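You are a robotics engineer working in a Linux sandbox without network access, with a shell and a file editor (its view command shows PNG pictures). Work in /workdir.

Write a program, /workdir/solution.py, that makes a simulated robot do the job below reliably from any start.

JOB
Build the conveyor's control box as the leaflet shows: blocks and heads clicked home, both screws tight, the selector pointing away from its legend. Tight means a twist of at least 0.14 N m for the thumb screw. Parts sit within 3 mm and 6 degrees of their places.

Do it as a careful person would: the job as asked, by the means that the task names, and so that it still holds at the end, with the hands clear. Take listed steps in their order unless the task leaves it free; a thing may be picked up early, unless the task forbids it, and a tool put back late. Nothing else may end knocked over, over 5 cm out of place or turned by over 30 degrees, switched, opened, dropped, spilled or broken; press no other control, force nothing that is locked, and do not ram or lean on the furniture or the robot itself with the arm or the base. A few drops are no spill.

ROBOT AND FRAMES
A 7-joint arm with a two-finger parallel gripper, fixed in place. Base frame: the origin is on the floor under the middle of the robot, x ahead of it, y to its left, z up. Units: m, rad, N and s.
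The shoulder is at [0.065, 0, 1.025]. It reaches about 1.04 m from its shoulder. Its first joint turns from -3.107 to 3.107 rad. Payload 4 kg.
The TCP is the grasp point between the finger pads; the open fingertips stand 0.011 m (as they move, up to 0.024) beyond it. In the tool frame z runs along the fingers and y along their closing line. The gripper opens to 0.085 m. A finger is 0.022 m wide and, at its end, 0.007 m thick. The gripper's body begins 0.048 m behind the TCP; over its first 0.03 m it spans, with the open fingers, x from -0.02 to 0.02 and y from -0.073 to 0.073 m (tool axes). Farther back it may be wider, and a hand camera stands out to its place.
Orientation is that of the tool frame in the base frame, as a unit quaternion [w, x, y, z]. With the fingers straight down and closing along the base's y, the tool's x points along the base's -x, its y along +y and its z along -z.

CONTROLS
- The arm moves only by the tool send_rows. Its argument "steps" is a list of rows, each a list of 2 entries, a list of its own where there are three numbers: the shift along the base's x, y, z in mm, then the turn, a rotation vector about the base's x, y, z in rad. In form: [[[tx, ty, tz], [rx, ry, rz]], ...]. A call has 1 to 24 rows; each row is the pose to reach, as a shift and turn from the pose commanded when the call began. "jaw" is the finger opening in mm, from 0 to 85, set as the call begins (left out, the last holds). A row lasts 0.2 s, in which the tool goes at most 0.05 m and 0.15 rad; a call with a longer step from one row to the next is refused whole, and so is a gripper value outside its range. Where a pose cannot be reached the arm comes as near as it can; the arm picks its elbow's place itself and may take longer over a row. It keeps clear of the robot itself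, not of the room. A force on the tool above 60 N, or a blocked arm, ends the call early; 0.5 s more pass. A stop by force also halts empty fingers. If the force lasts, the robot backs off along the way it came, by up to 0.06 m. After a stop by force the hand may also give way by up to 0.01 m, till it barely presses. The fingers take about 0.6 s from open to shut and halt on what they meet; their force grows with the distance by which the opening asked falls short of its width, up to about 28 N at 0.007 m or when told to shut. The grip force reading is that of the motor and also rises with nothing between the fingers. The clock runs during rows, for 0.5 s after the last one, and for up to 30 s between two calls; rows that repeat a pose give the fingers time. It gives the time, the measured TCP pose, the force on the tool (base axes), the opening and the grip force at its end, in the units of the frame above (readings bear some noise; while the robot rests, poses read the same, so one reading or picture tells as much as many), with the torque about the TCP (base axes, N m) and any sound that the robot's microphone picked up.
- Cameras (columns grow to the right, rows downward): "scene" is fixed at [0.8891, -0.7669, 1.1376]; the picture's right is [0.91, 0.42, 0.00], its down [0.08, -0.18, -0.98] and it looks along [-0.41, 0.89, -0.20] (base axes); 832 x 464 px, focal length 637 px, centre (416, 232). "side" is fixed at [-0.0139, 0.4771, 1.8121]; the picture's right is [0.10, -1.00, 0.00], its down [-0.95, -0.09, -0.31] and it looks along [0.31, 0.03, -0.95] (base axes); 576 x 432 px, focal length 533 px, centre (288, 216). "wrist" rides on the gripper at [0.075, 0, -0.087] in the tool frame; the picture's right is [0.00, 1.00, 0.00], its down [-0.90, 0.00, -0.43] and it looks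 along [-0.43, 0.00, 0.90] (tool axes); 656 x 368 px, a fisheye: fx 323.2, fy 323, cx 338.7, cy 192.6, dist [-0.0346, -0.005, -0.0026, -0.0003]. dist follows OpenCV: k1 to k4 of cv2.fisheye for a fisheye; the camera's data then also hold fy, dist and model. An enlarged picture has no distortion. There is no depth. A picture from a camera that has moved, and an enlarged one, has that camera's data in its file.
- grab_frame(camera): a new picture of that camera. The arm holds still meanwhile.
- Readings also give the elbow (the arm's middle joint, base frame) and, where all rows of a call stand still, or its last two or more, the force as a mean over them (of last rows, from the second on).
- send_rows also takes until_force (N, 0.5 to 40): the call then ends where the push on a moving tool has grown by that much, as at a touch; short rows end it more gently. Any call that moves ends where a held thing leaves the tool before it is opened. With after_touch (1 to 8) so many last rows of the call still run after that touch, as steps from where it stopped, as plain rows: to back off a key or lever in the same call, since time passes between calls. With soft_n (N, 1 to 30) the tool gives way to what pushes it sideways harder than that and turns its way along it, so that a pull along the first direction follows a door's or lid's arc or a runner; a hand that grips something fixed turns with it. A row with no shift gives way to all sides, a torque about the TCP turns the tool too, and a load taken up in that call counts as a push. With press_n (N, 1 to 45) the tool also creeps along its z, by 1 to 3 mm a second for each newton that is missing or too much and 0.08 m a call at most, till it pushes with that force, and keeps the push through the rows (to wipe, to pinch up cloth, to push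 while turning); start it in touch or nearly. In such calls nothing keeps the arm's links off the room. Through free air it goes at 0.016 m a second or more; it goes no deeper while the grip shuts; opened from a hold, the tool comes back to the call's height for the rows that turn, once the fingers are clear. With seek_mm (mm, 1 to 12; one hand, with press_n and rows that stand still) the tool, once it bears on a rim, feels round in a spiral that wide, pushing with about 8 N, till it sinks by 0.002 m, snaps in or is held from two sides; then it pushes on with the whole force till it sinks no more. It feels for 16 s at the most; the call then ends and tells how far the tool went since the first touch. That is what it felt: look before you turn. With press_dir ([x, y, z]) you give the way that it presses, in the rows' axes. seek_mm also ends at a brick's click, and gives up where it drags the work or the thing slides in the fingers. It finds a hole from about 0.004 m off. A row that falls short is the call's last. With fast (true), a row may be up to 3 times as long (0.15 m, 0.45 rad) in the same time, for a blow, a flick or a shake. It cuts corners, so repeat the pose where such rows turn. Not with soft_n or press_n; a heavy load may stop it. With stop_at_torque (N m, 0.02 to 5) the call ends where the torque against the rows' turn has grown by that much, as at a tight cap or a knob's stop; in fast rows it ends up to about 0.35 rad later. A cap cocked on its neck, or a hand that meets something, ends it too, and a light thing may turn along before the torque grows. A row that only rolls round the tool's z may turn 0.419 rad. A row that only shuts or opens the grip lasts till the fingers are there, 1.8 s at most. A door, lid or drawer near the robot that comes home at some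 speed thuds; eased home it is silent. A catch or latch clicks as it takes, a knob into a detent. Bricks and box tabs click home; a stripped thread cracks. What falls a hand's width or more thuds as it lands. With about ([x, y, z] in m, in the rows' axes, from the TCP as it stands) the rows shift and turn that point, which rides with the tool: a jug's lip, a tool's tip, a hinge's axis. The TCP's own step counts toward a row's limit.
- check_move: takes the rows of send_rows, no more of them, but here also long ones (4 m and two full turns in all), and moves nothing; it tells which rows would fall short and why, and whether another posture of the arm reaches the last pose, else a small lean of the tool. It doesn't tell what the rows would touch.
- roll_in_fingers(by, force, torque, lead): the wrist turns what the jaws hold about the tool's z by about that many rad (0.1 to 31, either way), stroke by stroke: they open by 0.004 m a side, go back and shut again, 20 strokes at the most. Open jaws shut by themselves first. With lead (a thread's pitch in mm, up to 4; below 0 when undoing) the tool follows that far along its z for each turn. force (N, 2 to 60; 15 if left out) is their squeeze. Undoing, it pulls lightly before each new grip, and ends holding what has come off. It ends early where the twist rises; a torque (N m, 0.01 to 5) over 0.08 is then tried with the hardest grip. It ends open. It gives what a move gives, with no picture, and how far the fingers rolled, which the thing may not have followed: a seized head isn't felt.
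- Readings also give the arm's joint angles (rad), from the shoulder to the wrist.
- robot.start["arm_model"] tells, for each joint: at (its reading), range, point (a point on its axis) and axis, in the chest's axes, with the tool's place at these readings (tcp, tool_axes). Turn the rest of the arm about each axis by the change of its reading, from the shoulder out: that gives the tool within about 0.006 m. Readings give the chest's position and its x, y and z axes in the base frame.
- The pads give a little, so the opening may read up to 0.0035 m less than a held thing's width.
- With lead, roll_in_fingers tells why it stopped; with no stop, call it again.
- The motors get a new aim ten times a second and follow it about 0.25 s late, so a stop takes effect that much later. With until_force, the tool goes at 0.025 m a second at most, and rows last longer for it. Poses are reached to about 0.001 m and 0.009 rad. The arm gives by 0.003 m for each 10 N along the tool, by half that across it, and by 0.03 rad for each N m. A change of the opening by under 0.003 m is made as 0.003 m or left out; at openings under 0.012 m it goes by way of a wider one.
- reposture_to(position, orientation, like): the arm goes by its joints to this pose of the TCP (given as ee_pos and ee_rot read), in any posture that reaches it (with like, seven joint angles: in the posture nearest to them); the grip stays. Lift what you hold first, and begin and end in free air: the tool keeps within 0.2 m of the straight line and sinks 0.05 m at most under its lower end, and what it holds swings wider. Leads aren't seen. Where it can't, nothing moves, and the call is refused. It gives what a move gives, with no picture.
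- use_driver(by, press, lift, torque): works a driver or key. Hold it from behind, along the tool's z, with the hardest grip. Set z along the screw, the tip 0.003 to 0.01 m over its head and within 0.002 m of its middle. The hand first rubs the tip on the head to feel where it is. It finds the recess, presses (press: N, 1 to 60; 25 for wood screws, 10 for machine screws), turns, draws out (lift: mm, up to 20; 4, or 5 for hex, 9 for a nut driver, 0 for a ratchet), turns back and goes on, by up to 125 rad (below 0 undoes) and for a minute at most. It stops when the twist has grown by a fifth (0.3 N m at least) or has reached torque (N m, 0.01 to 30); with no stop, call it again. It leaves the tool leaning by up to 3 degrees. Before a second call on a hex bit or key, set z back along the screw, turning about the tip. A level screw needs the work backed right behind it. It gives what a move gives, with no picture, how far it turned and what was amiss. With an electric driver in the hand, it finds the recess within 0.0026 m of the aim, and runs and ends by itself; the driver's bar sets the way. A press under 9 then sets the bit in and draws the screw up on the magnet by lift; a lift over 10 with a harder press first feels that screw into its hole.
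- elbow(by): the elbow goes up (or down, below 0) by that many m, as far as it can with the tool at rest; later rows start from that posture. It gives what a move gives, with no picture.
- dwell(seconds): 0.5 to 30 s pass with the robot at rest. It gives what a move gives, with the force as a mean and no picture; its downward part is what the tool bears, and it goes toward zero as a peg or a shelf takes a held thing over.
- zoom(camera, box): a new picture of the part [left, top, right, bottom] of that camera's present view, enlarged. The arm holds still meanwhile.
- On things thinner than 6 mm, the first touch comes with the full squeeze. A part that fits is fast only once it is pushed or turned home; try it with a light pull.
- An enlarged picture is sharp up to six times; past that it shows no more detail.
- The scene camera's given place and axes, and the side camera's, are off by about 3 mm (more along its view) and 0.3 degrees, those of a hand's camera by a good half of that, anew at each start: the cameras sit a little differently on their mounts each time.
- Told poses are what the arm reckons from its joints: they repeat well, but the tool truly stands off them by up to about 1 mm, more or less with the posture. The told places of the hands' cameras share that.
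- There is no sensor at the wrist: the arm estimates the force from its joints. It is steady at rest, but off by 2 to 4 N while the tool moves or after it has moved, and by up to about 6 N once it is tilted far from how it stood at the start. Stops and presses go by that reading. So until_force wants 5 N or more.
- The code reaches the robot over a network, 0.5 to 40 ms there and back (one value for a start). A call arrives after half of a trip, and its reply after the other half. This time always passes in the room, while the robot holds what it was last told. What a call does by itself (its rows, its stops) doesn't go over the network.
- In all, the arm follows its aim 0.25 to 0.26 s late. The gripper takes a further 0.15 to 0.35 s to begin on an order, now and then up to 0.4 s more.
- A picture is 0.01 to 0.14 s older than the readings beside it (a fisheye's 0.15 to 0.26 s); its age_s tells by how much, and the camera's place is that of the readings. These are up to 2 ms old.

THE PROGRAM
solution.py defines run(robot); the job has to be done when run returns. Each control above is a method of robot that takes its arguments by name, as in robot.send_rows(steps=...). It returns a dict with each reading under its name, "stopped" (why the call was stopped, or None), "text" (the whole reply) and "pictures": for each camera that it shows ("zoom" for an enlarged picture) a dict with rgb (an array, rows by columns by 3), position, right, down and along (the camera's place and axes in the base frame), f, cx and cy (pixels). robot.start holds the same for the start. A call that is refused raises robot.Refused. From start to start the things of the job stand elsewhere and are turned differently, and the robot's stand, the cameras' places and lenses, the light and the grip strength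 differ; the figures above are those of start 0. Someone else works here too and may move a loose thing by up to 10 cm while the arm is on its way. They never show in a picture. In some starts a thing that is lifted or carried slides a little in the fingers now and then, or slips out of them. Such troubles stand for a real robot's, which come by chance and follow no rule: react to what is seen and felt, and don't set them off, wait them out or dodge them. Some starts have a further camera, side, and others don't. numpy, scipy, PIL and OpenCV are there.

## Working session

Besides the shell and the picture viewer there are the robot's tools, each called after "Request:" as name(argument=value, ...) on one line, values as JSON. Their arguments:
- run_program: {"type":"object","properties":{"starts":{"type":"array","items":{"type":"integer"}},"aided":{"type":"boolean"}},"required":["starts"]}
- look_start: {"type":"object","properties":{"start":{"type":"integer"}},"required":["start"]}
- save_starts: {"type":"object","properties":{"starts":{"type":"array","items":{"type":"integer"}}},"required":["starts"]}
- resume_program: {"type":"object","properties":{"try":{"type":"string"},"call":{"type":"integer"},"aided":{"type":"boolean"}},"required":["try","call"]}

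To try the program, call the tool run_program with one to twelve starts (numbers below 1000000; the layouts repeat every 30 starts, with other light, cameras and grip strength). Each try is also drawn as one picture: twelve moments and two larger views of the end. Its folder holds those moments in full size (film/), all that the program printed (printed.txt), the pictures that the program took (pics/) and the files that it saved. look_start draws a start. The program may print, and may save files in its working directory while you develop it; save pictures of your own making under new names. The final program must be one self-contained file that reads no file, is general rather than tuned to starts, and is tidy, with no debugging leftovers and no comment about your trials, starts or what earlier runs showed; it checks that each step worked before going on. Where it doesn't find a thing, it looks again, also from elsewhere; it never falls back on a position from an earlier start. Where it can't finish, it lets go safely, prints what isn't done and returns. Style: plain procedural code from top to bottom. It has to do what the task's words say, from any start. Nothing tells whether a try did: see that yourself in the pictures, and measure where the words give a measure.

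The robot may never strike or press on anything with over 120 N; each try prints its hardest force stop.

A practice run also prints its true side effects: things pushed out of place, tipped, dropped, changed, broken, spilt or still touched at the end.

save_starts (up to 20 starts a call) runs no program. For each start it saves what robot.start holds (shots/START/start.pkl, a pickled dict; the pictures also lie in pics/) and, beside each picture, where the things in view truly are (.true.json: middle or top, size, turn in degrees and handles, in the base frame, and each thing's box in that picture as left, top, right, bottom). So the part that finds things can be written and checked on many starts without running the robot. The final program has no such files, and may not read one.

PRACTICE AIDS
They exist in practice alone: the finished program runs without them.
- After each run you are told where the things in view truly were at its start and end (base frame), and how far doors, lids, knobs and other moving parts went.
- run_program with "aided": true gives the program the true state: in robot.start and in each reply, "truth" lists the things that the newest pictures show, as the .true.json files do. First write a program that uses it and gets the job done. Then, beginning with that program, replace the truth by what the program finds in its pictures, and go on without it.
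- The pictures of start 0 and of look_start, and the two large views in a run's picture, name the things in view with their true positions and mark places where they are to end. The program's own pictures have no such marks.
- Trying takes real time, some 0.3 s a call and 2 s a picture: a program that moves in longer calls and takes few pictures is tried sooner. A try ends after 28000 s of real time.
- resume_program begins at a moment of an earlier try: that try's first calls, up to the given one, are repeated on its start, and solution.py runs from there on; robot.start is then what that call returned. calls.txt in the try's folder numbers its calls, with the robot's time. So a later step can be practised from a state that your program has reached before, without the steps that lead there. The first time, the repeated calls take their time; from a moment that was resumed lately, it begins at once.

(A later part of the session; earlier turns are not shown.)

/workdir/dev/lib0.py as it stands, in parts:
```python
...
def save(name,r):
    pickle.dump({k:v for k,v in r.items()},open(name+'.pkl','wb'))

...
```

Request:
run_program(starts=[151,153,156,159,160,162,165,166,167,169,175,176], aided=false)

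```text
start 151: the program ran to its end; ended at 1241 s after 568 calls; force stops 0; side effects: none; picture: runs/038_start151/film.png
truly, at the start (base frame, m): control box base middle [0.527, 0.123, 0.771], turned -85.0 degrees; control box cover middle [0.679, -0.284, 0.769], turned 70.0 degrees; green legend plate middle [0.448, 0.323, 0.742], turned -35.0 degrees; white legend plate middle [0.42, 0.262, 0.742], turned 129.0 degrees; yellow legend plate middle [0.497, 0.418, 0.742], turned -23.0 degrees; green contact block middle [0.443, 0.578, 0.756], turned 40.0 degrees; lamp block middle [0.554, 0.643, 0.756], turned 118.0 degrees; green contact block middle [0.341, 0.485, 0.756], turned 40.0 degrees; green contact block middle [0.646, 0.226, 0.756], turned -124.0 degrees; red contact block middle [0.634, 0.305, 0.756], turned -71.0 degrees; red contact block middle [0.436, 0.48, 0.756], turned -80.0 degrees; terminal block middle [0.359, 0.19, 0.754], turned -22.0 degrees; thumb screw middle [0.569, -0.138, 0.754], turned -147.0 degrees; thumb screw middle [0.376, 0.055, 0.754], turned -86.0 degrees; green button head middle [0.342, -0.086, 0.754], turned -132.0 degrees; selector head middle [0.394, -0.363, 0.761], turned 70.0 degrees
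truly, at the end (base frame, m): control box base middle [0.528, 0.123, 0.771], turned -85.0 degrees; control box cover middle [0.529, 0.111, 0.781], turned -85.0 degrees; green legend plate middle [0.518, 0.17, 0.808], turned -84.0 degrees; white legend plate middle [0.523, 0.121, 0.808], turned -85.0 degrees; yellow legend plate middle [0.527, 0.073, 0.808], turned -85.0 degrees; green contact block middle [0.529, 0.112, 0.769], turned 96.0 degrees; lamp block middle [0.524, 0.159, 0.769], turned 96.0 degrees; green contact block middle [0.522, 0.181, 0.769], turned 96.0 degrees; green contact block middle [0.527, 0.134, 0.769], turned -85.0 degrees; red contact block middle [0.531, 0.086, 0.769], turned -85.0 degrees; red contact block middle [0.533, 0.064, 0.769], turned -85.0 degrees; terminal block middle [0.535, 0.043, 0.766], turned -84.0 degrees; thumb screw middle [0.537, 0.026, 0.807], turned -150.0 degrees; thumb screw middle [0.519, 0.219, 0.807], turned -90.0 degrees; green button head middle [0.524, 0.17, 0.811], turned -121.0 degrees; selector head middle [0.528, 0.122, 0.818], turned -83.0 degrees
The box is built.

start 153: the program ran to its end; ended at 1404 s after 612 calls; force stops 0; side effects: none; picture: runs/038_start153/film.png
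truly, at the start (base frame, m): control box base middle [0.32, 0.471, 0.771], turned -125.0 degrees; control box cover middle [0.761, 0.333, 0.769], turned -174.0 degrees; green legend plate middle [0.239, 0.688, 0.754], turned 48.0 degrees; white legend plate middle [0.431, 0.625, 0.742], turned 32.0 degrees; yellow legend plate middle [0.137, 0.817, 0.742], turned 26.0 degrees; green contact block middle [0.255, 0.55, 0.756], turned -86.0 degrees; lamp block middle [0.036, 0.542, 0.756], turned -161.0 degrees; green contact block middle [0.067, 0.584, 0.756], turned -33.0 degrees; green contact block middle [0.298, 0.28, 0.756], turned -106.0 degrees; red contact block middle [0.128, 0.417, 0.756], turned -124.0 degrees; red contact block middle [0.194, 0.628, 0.756], turned -88.0 degrees; terminal block middle [0.137, 0.542, 0.754], turned 152.0 degrees; thumb screw middle [0.725, 0.162, 0.754], turned 96.0 degrees; thumb screw middle [0.494, 0.441, 0.754], turned 12.0 degrees; green button head middle [0.403, 0.248, 0.754], turned 100.0 degrees; selector head middle [0.66, 0.195, 0.761], turned -161.0 degrees
truly, at the end (base frame, m): control box base middle [0.32, 0.472, 0.771], turned -125.0 degrees; control box cover middle [0.313, 0.463, 0.781], turned -125.0 degrees; green legend plate middle [0.343, 0.515, 0.808], turned -125.0 degrees; white legend plate middle [0.316, 0.476, 0.808], turned -125.0 degrees; yellow legend plate middle [0.288, 0.436, 0.808], turned -125.0 degrees; green contact block middle [0.354, 0.52, 0.769], turned -125.0 degrees; lamp block middle [0.341, 0.502, 0.769], turned -125.0 degrees; green contact block middle [0.326, 0.481, 0.769], turned -125.0 degrees; red contact block middle [0.299, 0.442, 0.769], turned -125.0 degrees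; red contact block middle [0.286, 0.424, 0.769], turned -125.0 degrees; terminal block middle [0.274, 0.407, 0.766], turned 55.0 degrees; thumb screw middle [0.376, 0.551, 0.807], turned 136.0 degrees; thumb screw middle [0.264, 0.393, 0.807], turned -9.0 degrees; green button head middle [0.347, 0.512, 0.811], turned -148.0 degrees; selector head middle [0.32, 0.472, 0.818], turned -124.0 degrees; red mushroom head middle [0.292, 0.433, 0.82], turned 23.0 degrees
Trying again: stopped in row 9: the held thing left the tool; the commanded pose is now the measured one
The box is built.

start 156: the program ran to its end; ended at 1181 s after 524 calls; force stops 0; side effects: none; picture: runs/038_start156/film.png
truly, at the start (base frame, m): control box base middle [0.38, 0.437, 0.771], turned -45.0 degrees; control box cover middle [0.657, 0.241, 0.769], turned -44.0 degrees; green legend plate middle [0.441, 0.518, 0.742], turned -79.0 degrees; white legend plate middle [0.201, 0.522, 0.742], turned -55.0 degrees; yellow legend plate middle [0.053, 0.735, 0.742], turned 97.0 degrees; green contact block middle [0.022, 0.541, 0.756], turned -105.0 degrees; lamp block middle [0.346, 0.362, 0.756], turned 126.0 degrees; green contact block middle [0.176, 0.608, 0.756], turned 158.0 degrees; green contact block middle [0.482, 0.554, 0.756], turned -139.0 degrees; red contact block middle [0.367, 0.654, 0.756], turned 57.0 degrees; red contact block middle [0.158, 0.471, 0.756], turned 141.0 degrees; terminal block middle [0.087, 0.469, 0.754], turned 15.0 degrees; thumb screw middle [0.464, 0.17, 0.754], turned -118.0 degrees; thumb screw middle [0.294, 0.323, 0.754], turned 177.0 degrees; green button head middle [0.686, -0.002, 0.754], turned -178.0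 degrees; selector head middle [0.544, 0.393, 0.761], turned -30.0 degrees
truly, at the end (base frame, m): control box base middle [0.381, 0.437, 0.771], turned -45.0 degrees; control box cover middle [0.389, 0.43, 0.781], turned -45.0 degrees; green legend plate middle [0.343, 0.467, 0.808], turned -44.0 degrees; white legend plate middle [0.378, 0.433, 0.808], turned -45.0 degrees; yellow legend plate middle [0.411, 0.399, 0.808], turned -45.0 degrees; green contact block middle [0.339, 0.479, 0.769], turned -45.0 degrees; lamp block middle [0.355, 0.463, 0.769], turned 135.0 degrees; green contact block middle [0.389, 0.429, 0.769], turned 135.0 degrees; green contact block middle [0.373, 0.445, 0.769], turned -45.0 degrees; red contact block middle [0.407, 0.411, 0.769], turned 135.0 degrees; red contact block middle [0.423, 0.395, 0.769], turned 135.0 degrees; terminal block middle [0.438, 0.381, 0.766], turned 135.0 degrees; thumb screw middle [0.312, 0.506, 0.807], turned -108.0 degrees; thumb screw middle [0.45, 0.369, 0.807], turned 132.0 degrees; green button head middle [0.347, 0.471, 0.811], turned -123.0 degrees; selector head middle [0.381, 0.437, 0.818], turned -46.0 degrees
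The box is built.

start 159: the program ran to its end; ended at 1422 s after 614 calls; force stops 0; side effects: none; picture: runs/038_start159/film.png
truly, at the start (base frame, m): control box base middle [0.287, 0.496, 0.771], turned -132.0 degrees; control box cover middle [0.673, 0.33, 0.769], turned 40.0 degrees; green legend plate middle [-0.072, 0.57, 0.742], turned 59.0 degrees; white legend plate middle [0.315, 0.668, 0.742], turned 30.0 degrees; yellow legend plate middle [0.133, 0.478, 0.742], turned 70.0 degrees; green contact block middle [0.109, 0.353, 0.756], turned 145.0 degrees; lamp block middle [0.071, 0.524, 0.756], turned 173.0 degrees; green contact block middle [0.186, 0.321, 0.756], turned 64.0 degrees; green contact block middle [0.238, 0.24, 0.756], turned -6.0 degrees; red contact block middle [0.087, 0.608, 0.756], turned 21.0 degrees; red contact block middle [0.021, 0.618, 0.756], turned -151.0 degrees; terminal block middle [0.138, 0.829, 0.754], turned 36.0 degrees; thumb screw middle [0.52, 0.451, 0.754], turned 119.0 degrees; thumb screw middle [0.362, 0.133, 0.754], turned -128.0 degrees; green button head middle [0.515, 0.064, 0.754], turned -136.0 degrees; selector head middle [0.326, 0.273, 0.761], turned 61.0 degrees
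truly, at the end (base frame, m): control box base middle [0.288, 0.497, 0.771], turned -132.0 degrees; control box cover middle [0.281, 0.489, 0.781], turned -132.0 degrees; green legend plate middle [0.316, 0.537, 0.808], turned -132.0 degrees; white legend plate middle [0.284, 0.501, 0.808], turned -133.0 degrees; yellow legend plate middle [0.252, 0.465, 0.808], turned -131.0 degrees; green contact block middle [0.28, 0.489, 0.769], turned 48.0 degrees; lamp block middle [0.312, 0.524, 0.769], turned 48.0 degrees; green contact block middle [0.327, 0.541, 0.769], turned 48.0 degrees; green contact block middle [0.295, 0.505, 0.769], turned 48.0 degrees; red contact block middle [0.248, 0.453, 0.769], turned 48.0 degrees; red contact block middle [0.263, 0.469, 0.769], turned -132.0 degrees; terminal block middle [0.234, 0.437, 0.766], turned 48.0 degrees; thumb screw middle [0.223, 0.424, 0.807], turned 118.0 degrees; thumb screw middle [0.353, 0.569, 0.807], turned -109.0 degrees; green button head middle [0.32, 0.533, 0.811], turned -6.0 degrees; selector head middle [0.288, 0.497, 0.818], turned -133.0 degrees
The box is built.

start 160: the program ran to its end; ended at 1650 s after 691 calls; force stops 0; side effects: none; picture: runs/038_start160/film.png
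truly, at the start (base frame, m): control box base middle [0.39, 0.477, 0.771], turned 45.0 degrees; control box cover middle [0.436, 0.337, 0.769], turned 38.0 degrees; green legend plate middle [0.168, 0.823, 0.745], turned -175.0 degrees; white legend plate middle [0.285, 0.641, 0.75], turned -137.0 degrees; yellow legend plate middle [0.059, 0.735, 0.742], turned -26.0 degrees; green contact block middle [0.014, 0.588, 0.756], turned 89.0 degrees; lamp block middle [0.246, 0.787, 0.756], turned -118.0 degrees; green contact block middle [0.204, 0.469, 0.756], turned -31.0 degrees; green contact block middle [0.148, 0.471, 0.756], turned 105.0 degrees; red contact block middle [0.165, 0.396, 0.756], turned -5.0 degrees; red contact block middle [0.222, 0.557, 0.756], turned 122.0 degrees; terminal block middle [0.132, 0.548, 0.754], turned 40.0 degrees; thumb screw middle [0.457, 0.215, 0.754], turned 30.0 degrees; thumb screw middle [0.294, 0.325, 0.754], turned 3.0 degrees; green button head middle [0.468, 0.091, 0.754], turned -146.0 degrees; selector head middle [0.563, 0.501, 0.761], turned 99.0 degrees
truly, at the end (base frame, m): control box base middle [0.391, 0.478, 0.771], turned 45.0 degrees; control box cover middle [0.398, 0.485, 0.781], turned 45.0 degrees; green legend plate middle [0.36, 0.44, 0.808], turned 45.0 degrees; white legend plate middle [0.394, 0.474, 0.808], turned 45.0 degrees; yellow legend plate middle [0.428, 0.508, 0.808], turned 45.0 degrees; green contact block middle [0.383, 0.47, 0.769], turned 45.0 degrees; lamp block middle [0.364, 0.451, 0.769], turned -136.0 degrees; green contact block middle [0.349, 0.436, 0.769], turned -135.0 degrees; green contact block middle [0.398, 0.485, 0.769], turned 45.0 degrees; red contact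 block middle [0.417, 0.504, 0.769], turned 45.0 degrees; red contact block middle [0.432, 0.519, 0.769], turned 45.0 degrees; terminal block middle [0.447, 0.534, 0.766], turned 45.0 degrees; thumb screw middle [0.322, 0.409, 0.807], turned -110.0 degrees; thumb screw middle [0.459, 0.546, 0.807], turned -28.0 degrees; green button head middle [0.356, 0.444, 0.811], turned -20.0 degrees; selector head middle [0.39, 0.478, 0.818], turned 43.0 degrees
Trying again: stopped in row 12: the held thing left the tool; the commanded pose is now the measured one
Trying again: stopped in row 15: the held thing left the tool; the commanded pose is now the measured one
The box is built.

start 162: the program ran to its end; ended at 1227 s after 559 calls; force stops 0; side effects: none; picture: runs/038_start162/film.png
truly, at the start (base frame, m): control box base middle [0.394, 0.316, 0.771], turned 34.0 degrees; control box cover middle [0.531, 0.08, 0.769], turned -30.0 degrees; green legend plate middle [0.069, 0.79, 0.742], turned 118.0 degrees; white legend plate middle [0.222, 0.393, 0.742], turned -75.0 degrees; yellow legend plate middle [-0.006, 0.697, 0.742], turned -29.0 degrees; green contact block middle [0.312, 0.593, 0.756], turned 30.0 degrees; lamp block middle [0.526, 0.445, 0.756], turned -35.0 degrees; green contact block middle [0.378, 0.455, 0.756], turned 78.0 degrees; green contact block middle [0.275, 0.502, 0.756], turned -17.0 degrees; red contact block middle [0.358, 0.557, 0.756], turned -90.0 degrees; red contact block middle [0.016, 0.573, 0.756], turned 37.0 degrees; terminal block middle [0.204, 0.562, 0.754], turned 132.0 degrees; thumb screw middle [0.402, 0.527, 0.754], turned 94.0 degrees; thumb screw middle [0.712, 0.333, 0.754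], turned 63.0 degrees; green button head middle [0.584, 0.4, 0.754], turned 93.0 degrees; selector head middle [0.557, 0.306, 0.761], turned -131.0 degrees
truly, at the end (base frame, m): control box base middle [0.395, 0.316, 0.771], turned 34.0 degrees; control box cover middle [0.404, 0.322, 0.781], turned 34.0 degrees; green legend plate middle [0.358, 0.285, 0.808], turned 34.0 degrees; white legend plate middle [0.398, 0.311, 0.808], turned 34.0 degrees; yellow legend plate middle [0.438, 0.338, 0.808], turned 34.0 degrees; green contact block middle [0.346, 0.283, 0.769], turned 34.0 degrees; lamp block middle [0.364, 0.296, 0.769], turned 34.0 degrees; green contact block middle [0.386, 0.31, 0.769], turned 34.0 degrees; green contact block middle [0.404, 0.322, 0.769], turned 34.0 degrees; red contact block middle [0.444, 0.349, 0.769], turned -146.0 degrees; red contact block middle [0.426, 0.337, 0.769], turned 34.0 degrees; terminal block middle [0.461, 0.361, 0.766], turned 34.0 degrees; thumb screw middle [0.314, 0.262, 0.807], turned 62.0 degrees; thumb screw middle [0.476, 0.37, 0.807], turned 68.0 degrees; green button head middle [0.355, 0.289, 0.811], turned -180.0 degrees; selector head middle [0.395, 0.316, 0.818], turned 35.0 degrees
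The box is built.

start 165: the program ran to its end; ended at 1625 s after 673 calls; force stops 0; side effects: none; picture: runs/038_start165/film.png
truly, at the start (base frame, m): control box base middle [0.28, 0.38, 0.771], turned 36.0 degrees; control box cover middle [0.612, 0.261, 0.769], turned -45.0 degrees; green legend plate middle [0.051, 0.554, 0.742], turned -54.0 degrees; white legend plate middle [0.22, 0.737, 0.742], turned 119.0 degrees; yellow legend plate middle [0.206, 0.476, 0.742], turned -46.0 degrees; green contact block middle [0.34, 0.57, 0.756], turned 154.0 degrees; lamp block middle [0.163, 0.534, 0.756], turned -17.0 degrees; green contact block middle [0.002, 0.474, 0.756], turned 69.0 degrees; green contact block middle [0.094, 0.603, 0.756], turned 60.0 degrees; red contact block middle [0.017, 0.654, 0.756], turned -53.0 degrees; red contact block middle [0.114, 0.375, 0.756], turned -168.0 degrees; terminal block middle [0.382, 0.561, 0.754], turned -48.0 degrees; thumb screw middle [0.647, 0.129, 0.754], turned -171.0 degrees; thumb screw middle [0.409, 0.357, 0.754], turned 46.0 degrees; green button head middle [0.358, 0.304, 0.754], turned -168.0 degrees; selector head middle [0.775, 0.137, 0.761], turned 154.0 degrees
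truly, at the end (base frame, m): control box base middle [0.28, 0.379, 0.771], turned 36.0 degrees; control box cover middle [0.289, 0.386, 0.781], turned 36.0 degrees; green legend plate middle [0.245, 0.347, 0.808], turned 36.0 degrees; white legend plate middle [0.284, 0.375, 0.808], turned 36.0 degrees; yellow legend plate middle [0.322, 0.403, 0.808], turned 37.0 degrees; green contact block middle [0.289, 0.386, 0.769], turned -144.0 degrees; lamp block middle [0.25, 0.357, 0.769], turned -144.0 degrees; green contact block middle [0.271, 0.373, 0.769], turned 36.0 degrees; green contact block middle [0.232, 0.344, 0.769], turned 36.0 degrees; red contact block middle [0.327, 0.414, 0.769], turned -144.0 degrees; red contact block middle [0.31, 0.401, 0.769], turned -143.0 degrees; terminal block middle [0.344, 0.426, 0.766], turned -144.0 degrees; thumb screw middle [0.358, 0.436, 0.807], turned 158.0 degrees; thumb screw middle [0.202, 0.322, 0.807], turned 87.0 degrees; green button head middle [0.241, 0.351, 0.811], turned -82.0 degrees; selector head middle [0.28, 0.379, 0.818], turned 37.0 degrees
Trying again: stopped in row 4: the arm was blocked (arm near the robot's body); the commanded pose is now the measured one
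Trying again: the screw is not in the fingers
The box is built.

start 166: the program ran to its end; ended at 3971 s after 1252 calls; force stops 0; side effects: station screw on the floor; picture: runs/038_start166/film.png
truly, at the start (base frame, m): control box base middle [0.312, 0.517, 0.771], turned 131.0 degrees; control box cover middle [0.653, 0.395, 0.769], turned -36.0 degrees; green legend plate middle [0.154, 0.521, 0.742], turned -8.0 degrees; white legend plate middle [0.346, 0.639, 0.742], turned 162.0 degrees; yellow legend plate middle [0.063, 0.635, 0.742], turned 33.0 degrees; green contact block middle [0.415, 0.686, 0.756], turned -137.0 degrees; lamp block middle [0.4, 0.576, 0.756], turned -123.0 degrees; green contact block middle [0.489, 0.392, 0.756], turned 37.0 degrees; green contact block middle [0.46, 0.638, 0.756], turned -10.0 degrees; red contact block middle [0.143, 0.64, 0.756], turned 60.0 degrees; red contact block middle [0.311, 0.826, 0.756], turned -159.0 degrees; terminal block middle [0.026, 0.766, 0.754], turned -10.0 degrees; thumb screw middle [0.296, 0.328, 0.754], turned -101.0 degrees; thumb screw middle [0.66, 0.253, 0.754], turned -67.0 degrees; green button head middle [0.439, 0.317, 0.754], turned -82.0 degrees; selector head middle [0.505, 0.127, 0.761], turned 21.0 degrees
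truly, at the end (base frame, m): control box base middle [0.312, 0.517, 0.771], turned 131.0 degrees; control box cover middle [0.305, 0.525, 0.781], turned 131.0 degrees; green legend plate middle [0.154, 0.521, 0.742], turned -8.0 degrees; white legend plate middle [0.346, 0.639, 0.742], turned 162.0 degrees; yellow legend plate middle [0.063, 0.635, 0.742], turned 33.0 degrees; green contact block middle [0.351, 0.473, 0.769], turned -48.0 degrees; lamp block middle [0.337, 0.489, 0.769], turned -49.0 degrees; green contact block middle [0.305, 0.525, 0.769], turned 131.0 degrees; green contact block middle [0.32, 0.509, 0.769], turned 131.0 degrees; red contact block middle [0.273, 0.561, 0.769], turned 132.0 degrees; red contact block middle [0.288, 0.545, 0.769], turned -49.0 degrees; terminal block middle [0.259, 0.577, 0.766], turned 131.0 degrees; thumb screw middle [-0.141, 0.271, 0.008], turned 128.0 degrees; thumb screw middle [0.376, 0.444, 0.807], turned -18.0 degrees; green button head middle [0.439, 0.317, 0.754], turned -82.0 degrees; selector head middle [0.505, 0.127, 0.761], turned 21.0 degrees
Trying again: the screw has been moved
Trying again: stopped in row 6: the held thing left the tool; the commanded pose is now the measured one
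Trying again: no screw is to be seen
Trying again: no screw is to be seen
Trying again: no screw is to be seen
Trying again: no screw is to be seen
Trying again: no screw is to be seen
Trying again: no screw is to be seen
Trying again: no screw is to be seen
Not done: screw, green plate, white plate, yellow plate, button head, selector head, mushroom head

start 167: the program ran to its end; ended at 1289 s after 588 calls; force stops 0; side effects: none; picture: runs/038_start167/film.png
truly, at the start (base frame, m): control box base middle [0.4, 0.351, 0.771], turned -67.0 degrees; control box cover middle [0.753, 0.215, 0.769], turned -21.0 degrees; green legend plate middle [0.099, 0.377, 0.742], turned 41.0 degrees; white legend plate middle [0.003, 0.615, 0.742], turned -107.0 degrees; yellow legend plate middle [0.156, 0.6, 0.758], turned 58.0 degrees; green contact block middle [0.358, 0.592, 0.756], turned 78.0 degrees; lamp block middle [0.047, 0.53, 0.756], turned 122.0 degrees; green contact block middle [0.462, 0.494, 0.756], turned 133.0 degrees; green contact block middle [0.234, 0.763, 0.756], turned 25.0 degrees; red contact block middle [0.223, 0.454, 0.756], turned 45.0 degrees; red contact block middle [0.333, 0.534, 0.756], turned -34.0 degrees; terminal block middle [0.115, 0.553, 0.754], turned 53.0 degrees; thumb screw middle [0.578, 0.276, 0.754], turned 147.0 degrees; thumb screw middle [0.552, 0.438, 0.754], turned -85.0 degrees; green button head middle [0.676, 0.117, 0.754], turned 106.0 degrees; selector head middle [0.619, 0.312, 0.761], turned 131.0 degrees
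truly, at the end (base frame, m): control box base middle [0.4, 0.351, 0.771], turned -67.0 degrees; control box cover middle [0.405, 0.341, 0.781], turned -67.0 degrees; green legend plate middle [0.377, 0.394, 0.808], turned -67.0 degrees; white legend plate middle [0.396, 0.35, 0.808], turned -67.0 degrees; yellow legend plate middle [0.415, 0.305, 0.808], turned -67.0 degrees; green contact block middle [0.405, 0.341, 0.769], turned 113.0 degrees; lamp block middle [0.386, 0.386, 0.769], turned 113.0 degrees; green contact block middle [0.396, 0.362, 0.769], turned 113.0 degrees; green contact block middle [0.378, 0.406, 0.769], turned 113.0 degrees; red contact block middle [0.423, 0.297, 0.769], turned 113.0 degrees; red contact block middle [0.415, 0.317, 0.769], turned -67.0 degrees; terminal block middle [0.432, 0.278, 0.766], turned 113.0 degrees; thumb screw middle [0.363, 0.441, 0.807], turned 149.0 degrees; thumb screw middle [0.438, 0.262, 0.807], turned -117.0 degrees; green button head middle [0.382, 0.396, 0.811], turned 116.0 degrees; selector head middle [0.401, 0.352, 0.818], turned -66.0 degrees
The box is built.

start 169: the program ran to its end; ended at 1313 s after 571 calls; force stops 0; side effects: none; picture: runs/038_start169/film.png
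truly, at the start (base frame, m): control box base middle [0.443, 0.354, 0.771], turned -45.0 degrees; control box cover middle [0.591, 0.369, 0.769], turned -44.0 degrees; green legend plate middle [0.095, 0.459, 0.742], turned 54.0 degrees; white legend plate middle [0.219, 0.663, 0.753], turned 152.0 degrees; yellow legend plate middle [0.465, 0.551, 0.742], turned -175.0 degrees; green contact block middle [0.02, 0.58, 0.756], turned 70.0 degrees; lamp block middle [0.247, 0.336, 0.756], turned -62.0 degrees; green contact block middle [0.333, 0.305, 0.756], turned -122.0 degrees; green contact block middle [0.299, 0.509, 0.756], turned -158.0 degrees; red contact block middle [0.28, 0.773, 0.756], turned -106.0 degrees; red contact block middle [0.136, 0.679, 0.756], turned 114.0 degrees; terminal block middle [0.425, 0.677, 0.754], turned 86.0 degrees; thumb screw middle [0.591, 0.267, 0.754], turned -44.0 degrees; thumb screw middle [0.468, 0.147, 0.754], turned 7.0 degrees; green button head middle [0.342, 0.213, 0.754], turned -124.0 degrees; selector head middle [0.687, -0.007, 0.761], turned 153.0 degrees
truly, at the end (base frame, m): control box base middle [0.444, 0.354, 0.771], turned -45.0 degrees; control box cover middle [0.452, 0.347, 0.781], turned -45.0 degrees; green legend plate middle [0.406, 0.385, 0.808], turned -45.0 degrees; white legend plate middle [0.44, 0.351, 0.808], turned -45.0 degrees; yellow legend plate middle [0.474, 0.317, 0.808], turned -45.0 degrees; green contact block middle [0.452, 0.347, 0.769], turned -46.0 degrees; lamp block middle [0.418, 0.381, 0.769], turned -45.0 degrees; green contact block middle [0.402, 0.396, 0.769], turned -45.0 degrees; green contact block middle [0.436, 0.362, 0.769], turned 135.0 degrees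; red contact block middle [0.47, 0.328, 0.769], turned 135.0 degrees; red contact block middle [0.485, 0.313, 0.769], turned -45.0 degrees; terminal block middle [0.5, 0.298, 0.766], turned -45.0 degrees; thumb screw middle [0.375, 0.423, 0.807], turned -32.0 degrees; thumb screw middle [0.512, 0.286, 0.807], turned -9.0 degrees; green button head middle [0.41, 0.389, 0.811], turned -122.0 degrees; selector head middle [0.444, 0.355, 0.818], turned -46.0 degrees
The box is built.

start 175: the program ran to its end; ended at 1407 s after 593 calls; force stops 0; side effects: none; picture: runs/038_start175/film.png
truly, at the start (base frame, m): control box base middle [0.504, 0.57, 0.771], turned -54.0 degrees; control box cover middle [0.769, 0.342, 0.769], turned 57.0 degrees; green legend plate middle [0.264, 0.641, 0.742], turned 121.0 degrees; white legend plate middle [0.209, 0.469, 0.742], turned -65.0 degrees; yellow legend plate middle [0.121, 0.495, 0.742], turned 176.0 degrees; green contact block middle [0.196, 0.608, 0.756], turned 49.0 degrees; lamp block middle [0.252, 0.363, 0.756], turned -15.0 degrees; green contact block middle [0.12, 0.586, 0.756], turned -154.0 degrees; green contact block middle [0.022, 0.736, 0.756], turned -24.0 degrees; red contact block middle [0.318, 0.547, 0.756], turned 43.0 degrees; red contact block middle [0.321, 0.441, 0.756], turned 155.0 degrees; terminal block middle [0.388, 0.736, 0.754], turned 29.0 degrees; thumb screw middle [0.613, 0.035, 0.754], turned -42.0 degrees; thumb screw middle [0.445, 0.204, 0.754], turned 54.0 degrees; green button head middle [0.46, 0.317, 0.754], turned 11.0 degrees; selector head middle [0.521, 0.36, 0.761], turned 58.0 degrees
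truly, at the end (base frame, m): control box base middle [0.493, 0.53, 0.771], turned -38.0 degrees; control box cover middle [0.501, 0.523, 0.781], turned -38.0 degrees; green legend plate middle [0.451, 0.555, 0.808], turned -38.0 degrees; white legend plate middle [0.488, 0.525, 0.808], turned -39.0 degrees; yellow legend plate middle [0.527, 0.496, 0.808], turned -38.0 degrees; green contact block middle [0.501, 0.523, 0.769], turned -38.0 degrees; lamp block middle [0.463, 0.553, 0.769], turned 142.0 degrees; green contact block middle [0.484, 0.537, 0.769], turned 142.0 degrees; green contact block middle [0.446, 0.566, 0.769], turned -38.0 degrees; red contact block middle [0.522, 0.507, 0.769], turned -38.0 degrees; red contact block middle [0.539, 0.494, 0.769], turned 142.0 degrees; terminal block middle [0.556, 0.481, 0.766], turned -37.0 degrees; thumb screw middle [0.416, 0.589, 0.807], turned -15.0 degrees; thumb screw middle [0.569, 0.47, 0.807], turned 32.0 degrees; green button head middle [0.454, 0.559, 0.811], turned 29.0 degrees; selector head middle [0.492, 0.529, 0.818], turned -38.0 degrees
The box is built.

start 176: the program ran to its end; ended at 1505 s after 630 calls; force stops 0; side effects: none; picture: runs/038_start176/film.png
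truly, at the start (base frame, m): control box base middle [0.421, 0.53, 0.771], turned 142.0 degrees; control box cover middle [0.777, 0.26, 0.769], turned -34.0 degrees; green legend plate middle [0.02, 0.653, 0.742], turned 157.0 degrees; white legend plate middle [0.042, 0.709, 0.742], turned -134.0 degrees; yellow legend plate middle [0.252, 0.651, 0.742], turned 66.0 degrees; green contact block middle [0.309, 0.316, 0.756], turned -103.0 degrees; lamp block middle [0.328, 0.461, 0.756], turned 87.0 degrees; green contact block middle [0.137, 0.694, 0.756], turned -76.0 degrees; green contact block middle [0.451, 0.326, 0.756], turned -122.0 degrees; red contact block middle [0.259, 0.527, 0.756], turned -33.0 degrees; red contact block middle [0.273, 0.355, 0.756], turned -174.0 degrees; terminal block middle [0.16, 0.57, 0.754], turned -16.0 degrees; thumb screw middle [0.679, 0.405, 0.754], turned -85.0 degrees; thumb screw middle [0.602, 0.346, 0.754], turned 19.0 degrees; green button head middle [0.394, 0.288, 0.754], turned -53.0 degrees; selector head middle [0.552, 0.136, 0.761], turned 124.0 degrees
truly, at the end (base frame, m): control box base middle [0.422, 0.53, 0.771], turned 142.0 degrees; control box cover middle [0.413, 0.537, 0.781], turned 143.0 degrees; green legend plate middle [0.463, 0.506, 0.808], turned 143.0 degrees; white legend plate middle [0.425, 0.534, 0.808], turned 142.0 degrees; yellow legend plate middle [0.387, 0.564, 0.808], turned 143.0 degrees; green contact block middle [0.468, 0.495, 0.769], turned 142.0 degrees; lamp block middle [0.451, 0.508, 0.769], turned 142.0 degrees; green contact block middle [0.413, 0.537, 0.769], turned -38.0 degrees; green contact block middle [0.43, 0.524, 0.769], turned -37.0 degrees; red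 contact block middle [0.375, 0.566, 0.769], turned -37.0 degrees; red contact block middle [0.392, 0.553, 0.769], turned -37.0 degrees; terminal block middle [0.358, 0.579, 0.766], turned -38.0 degrees; thumb screw middle [0.345, 0.59, 0.807], turned -73.0 degrees; thumb screw middle [0.499, 0.471, 0.807], turned -40.0 degrees; green button head middle [0.46, 0.501, 0.811], turned -27.0 degrees; selector head middle [0.421, 0.529, 0.819], turned 145.0 degrees
Trying again: the cover has been moved
Trying again: the screw is not in the fingers
The box is built.
```

```bash
cd /workdir; cmp solution.py /tmp/final_038.py && echo same; python3 - <<'EOF'
from PIL import Image
S=[151,153,156,159,160,162,165,166,167,169,175,176]
out=Image.new('RGB',(1920,1432))
for i,s in enumerate(S):
    im=Image.open(f'runs/038_start{s}/film.png').convert('RGB').crop((0,620,640,978))
    out.paste(im,(640*(i%3),358*(i//3)))
out.save('/tmp/ends_038.png')
EOF
```

```text
same
```

View /tmp/ends_038.png

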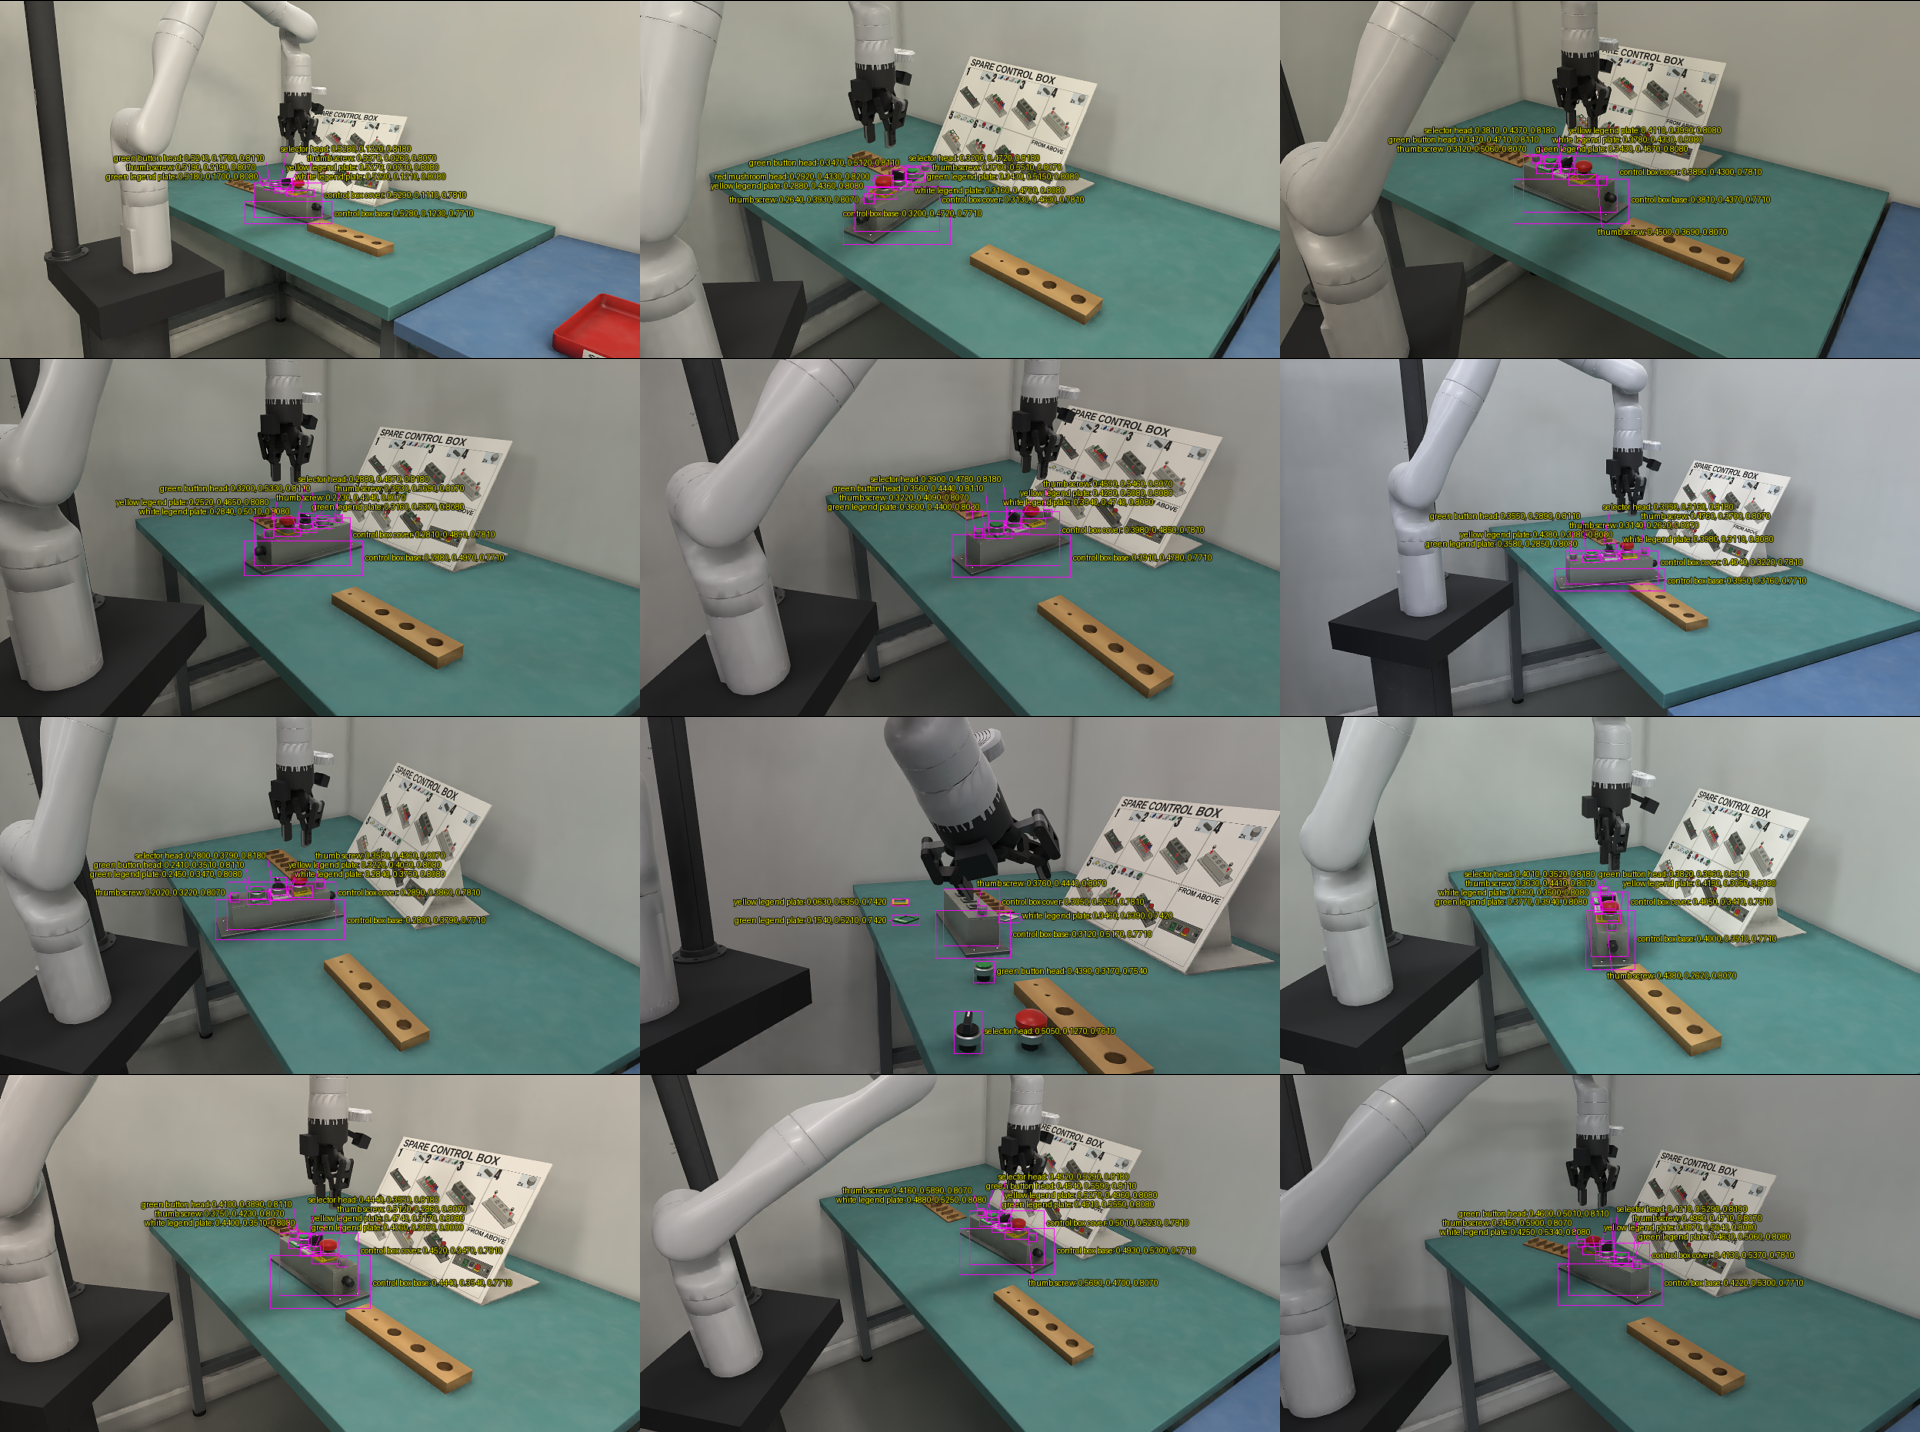

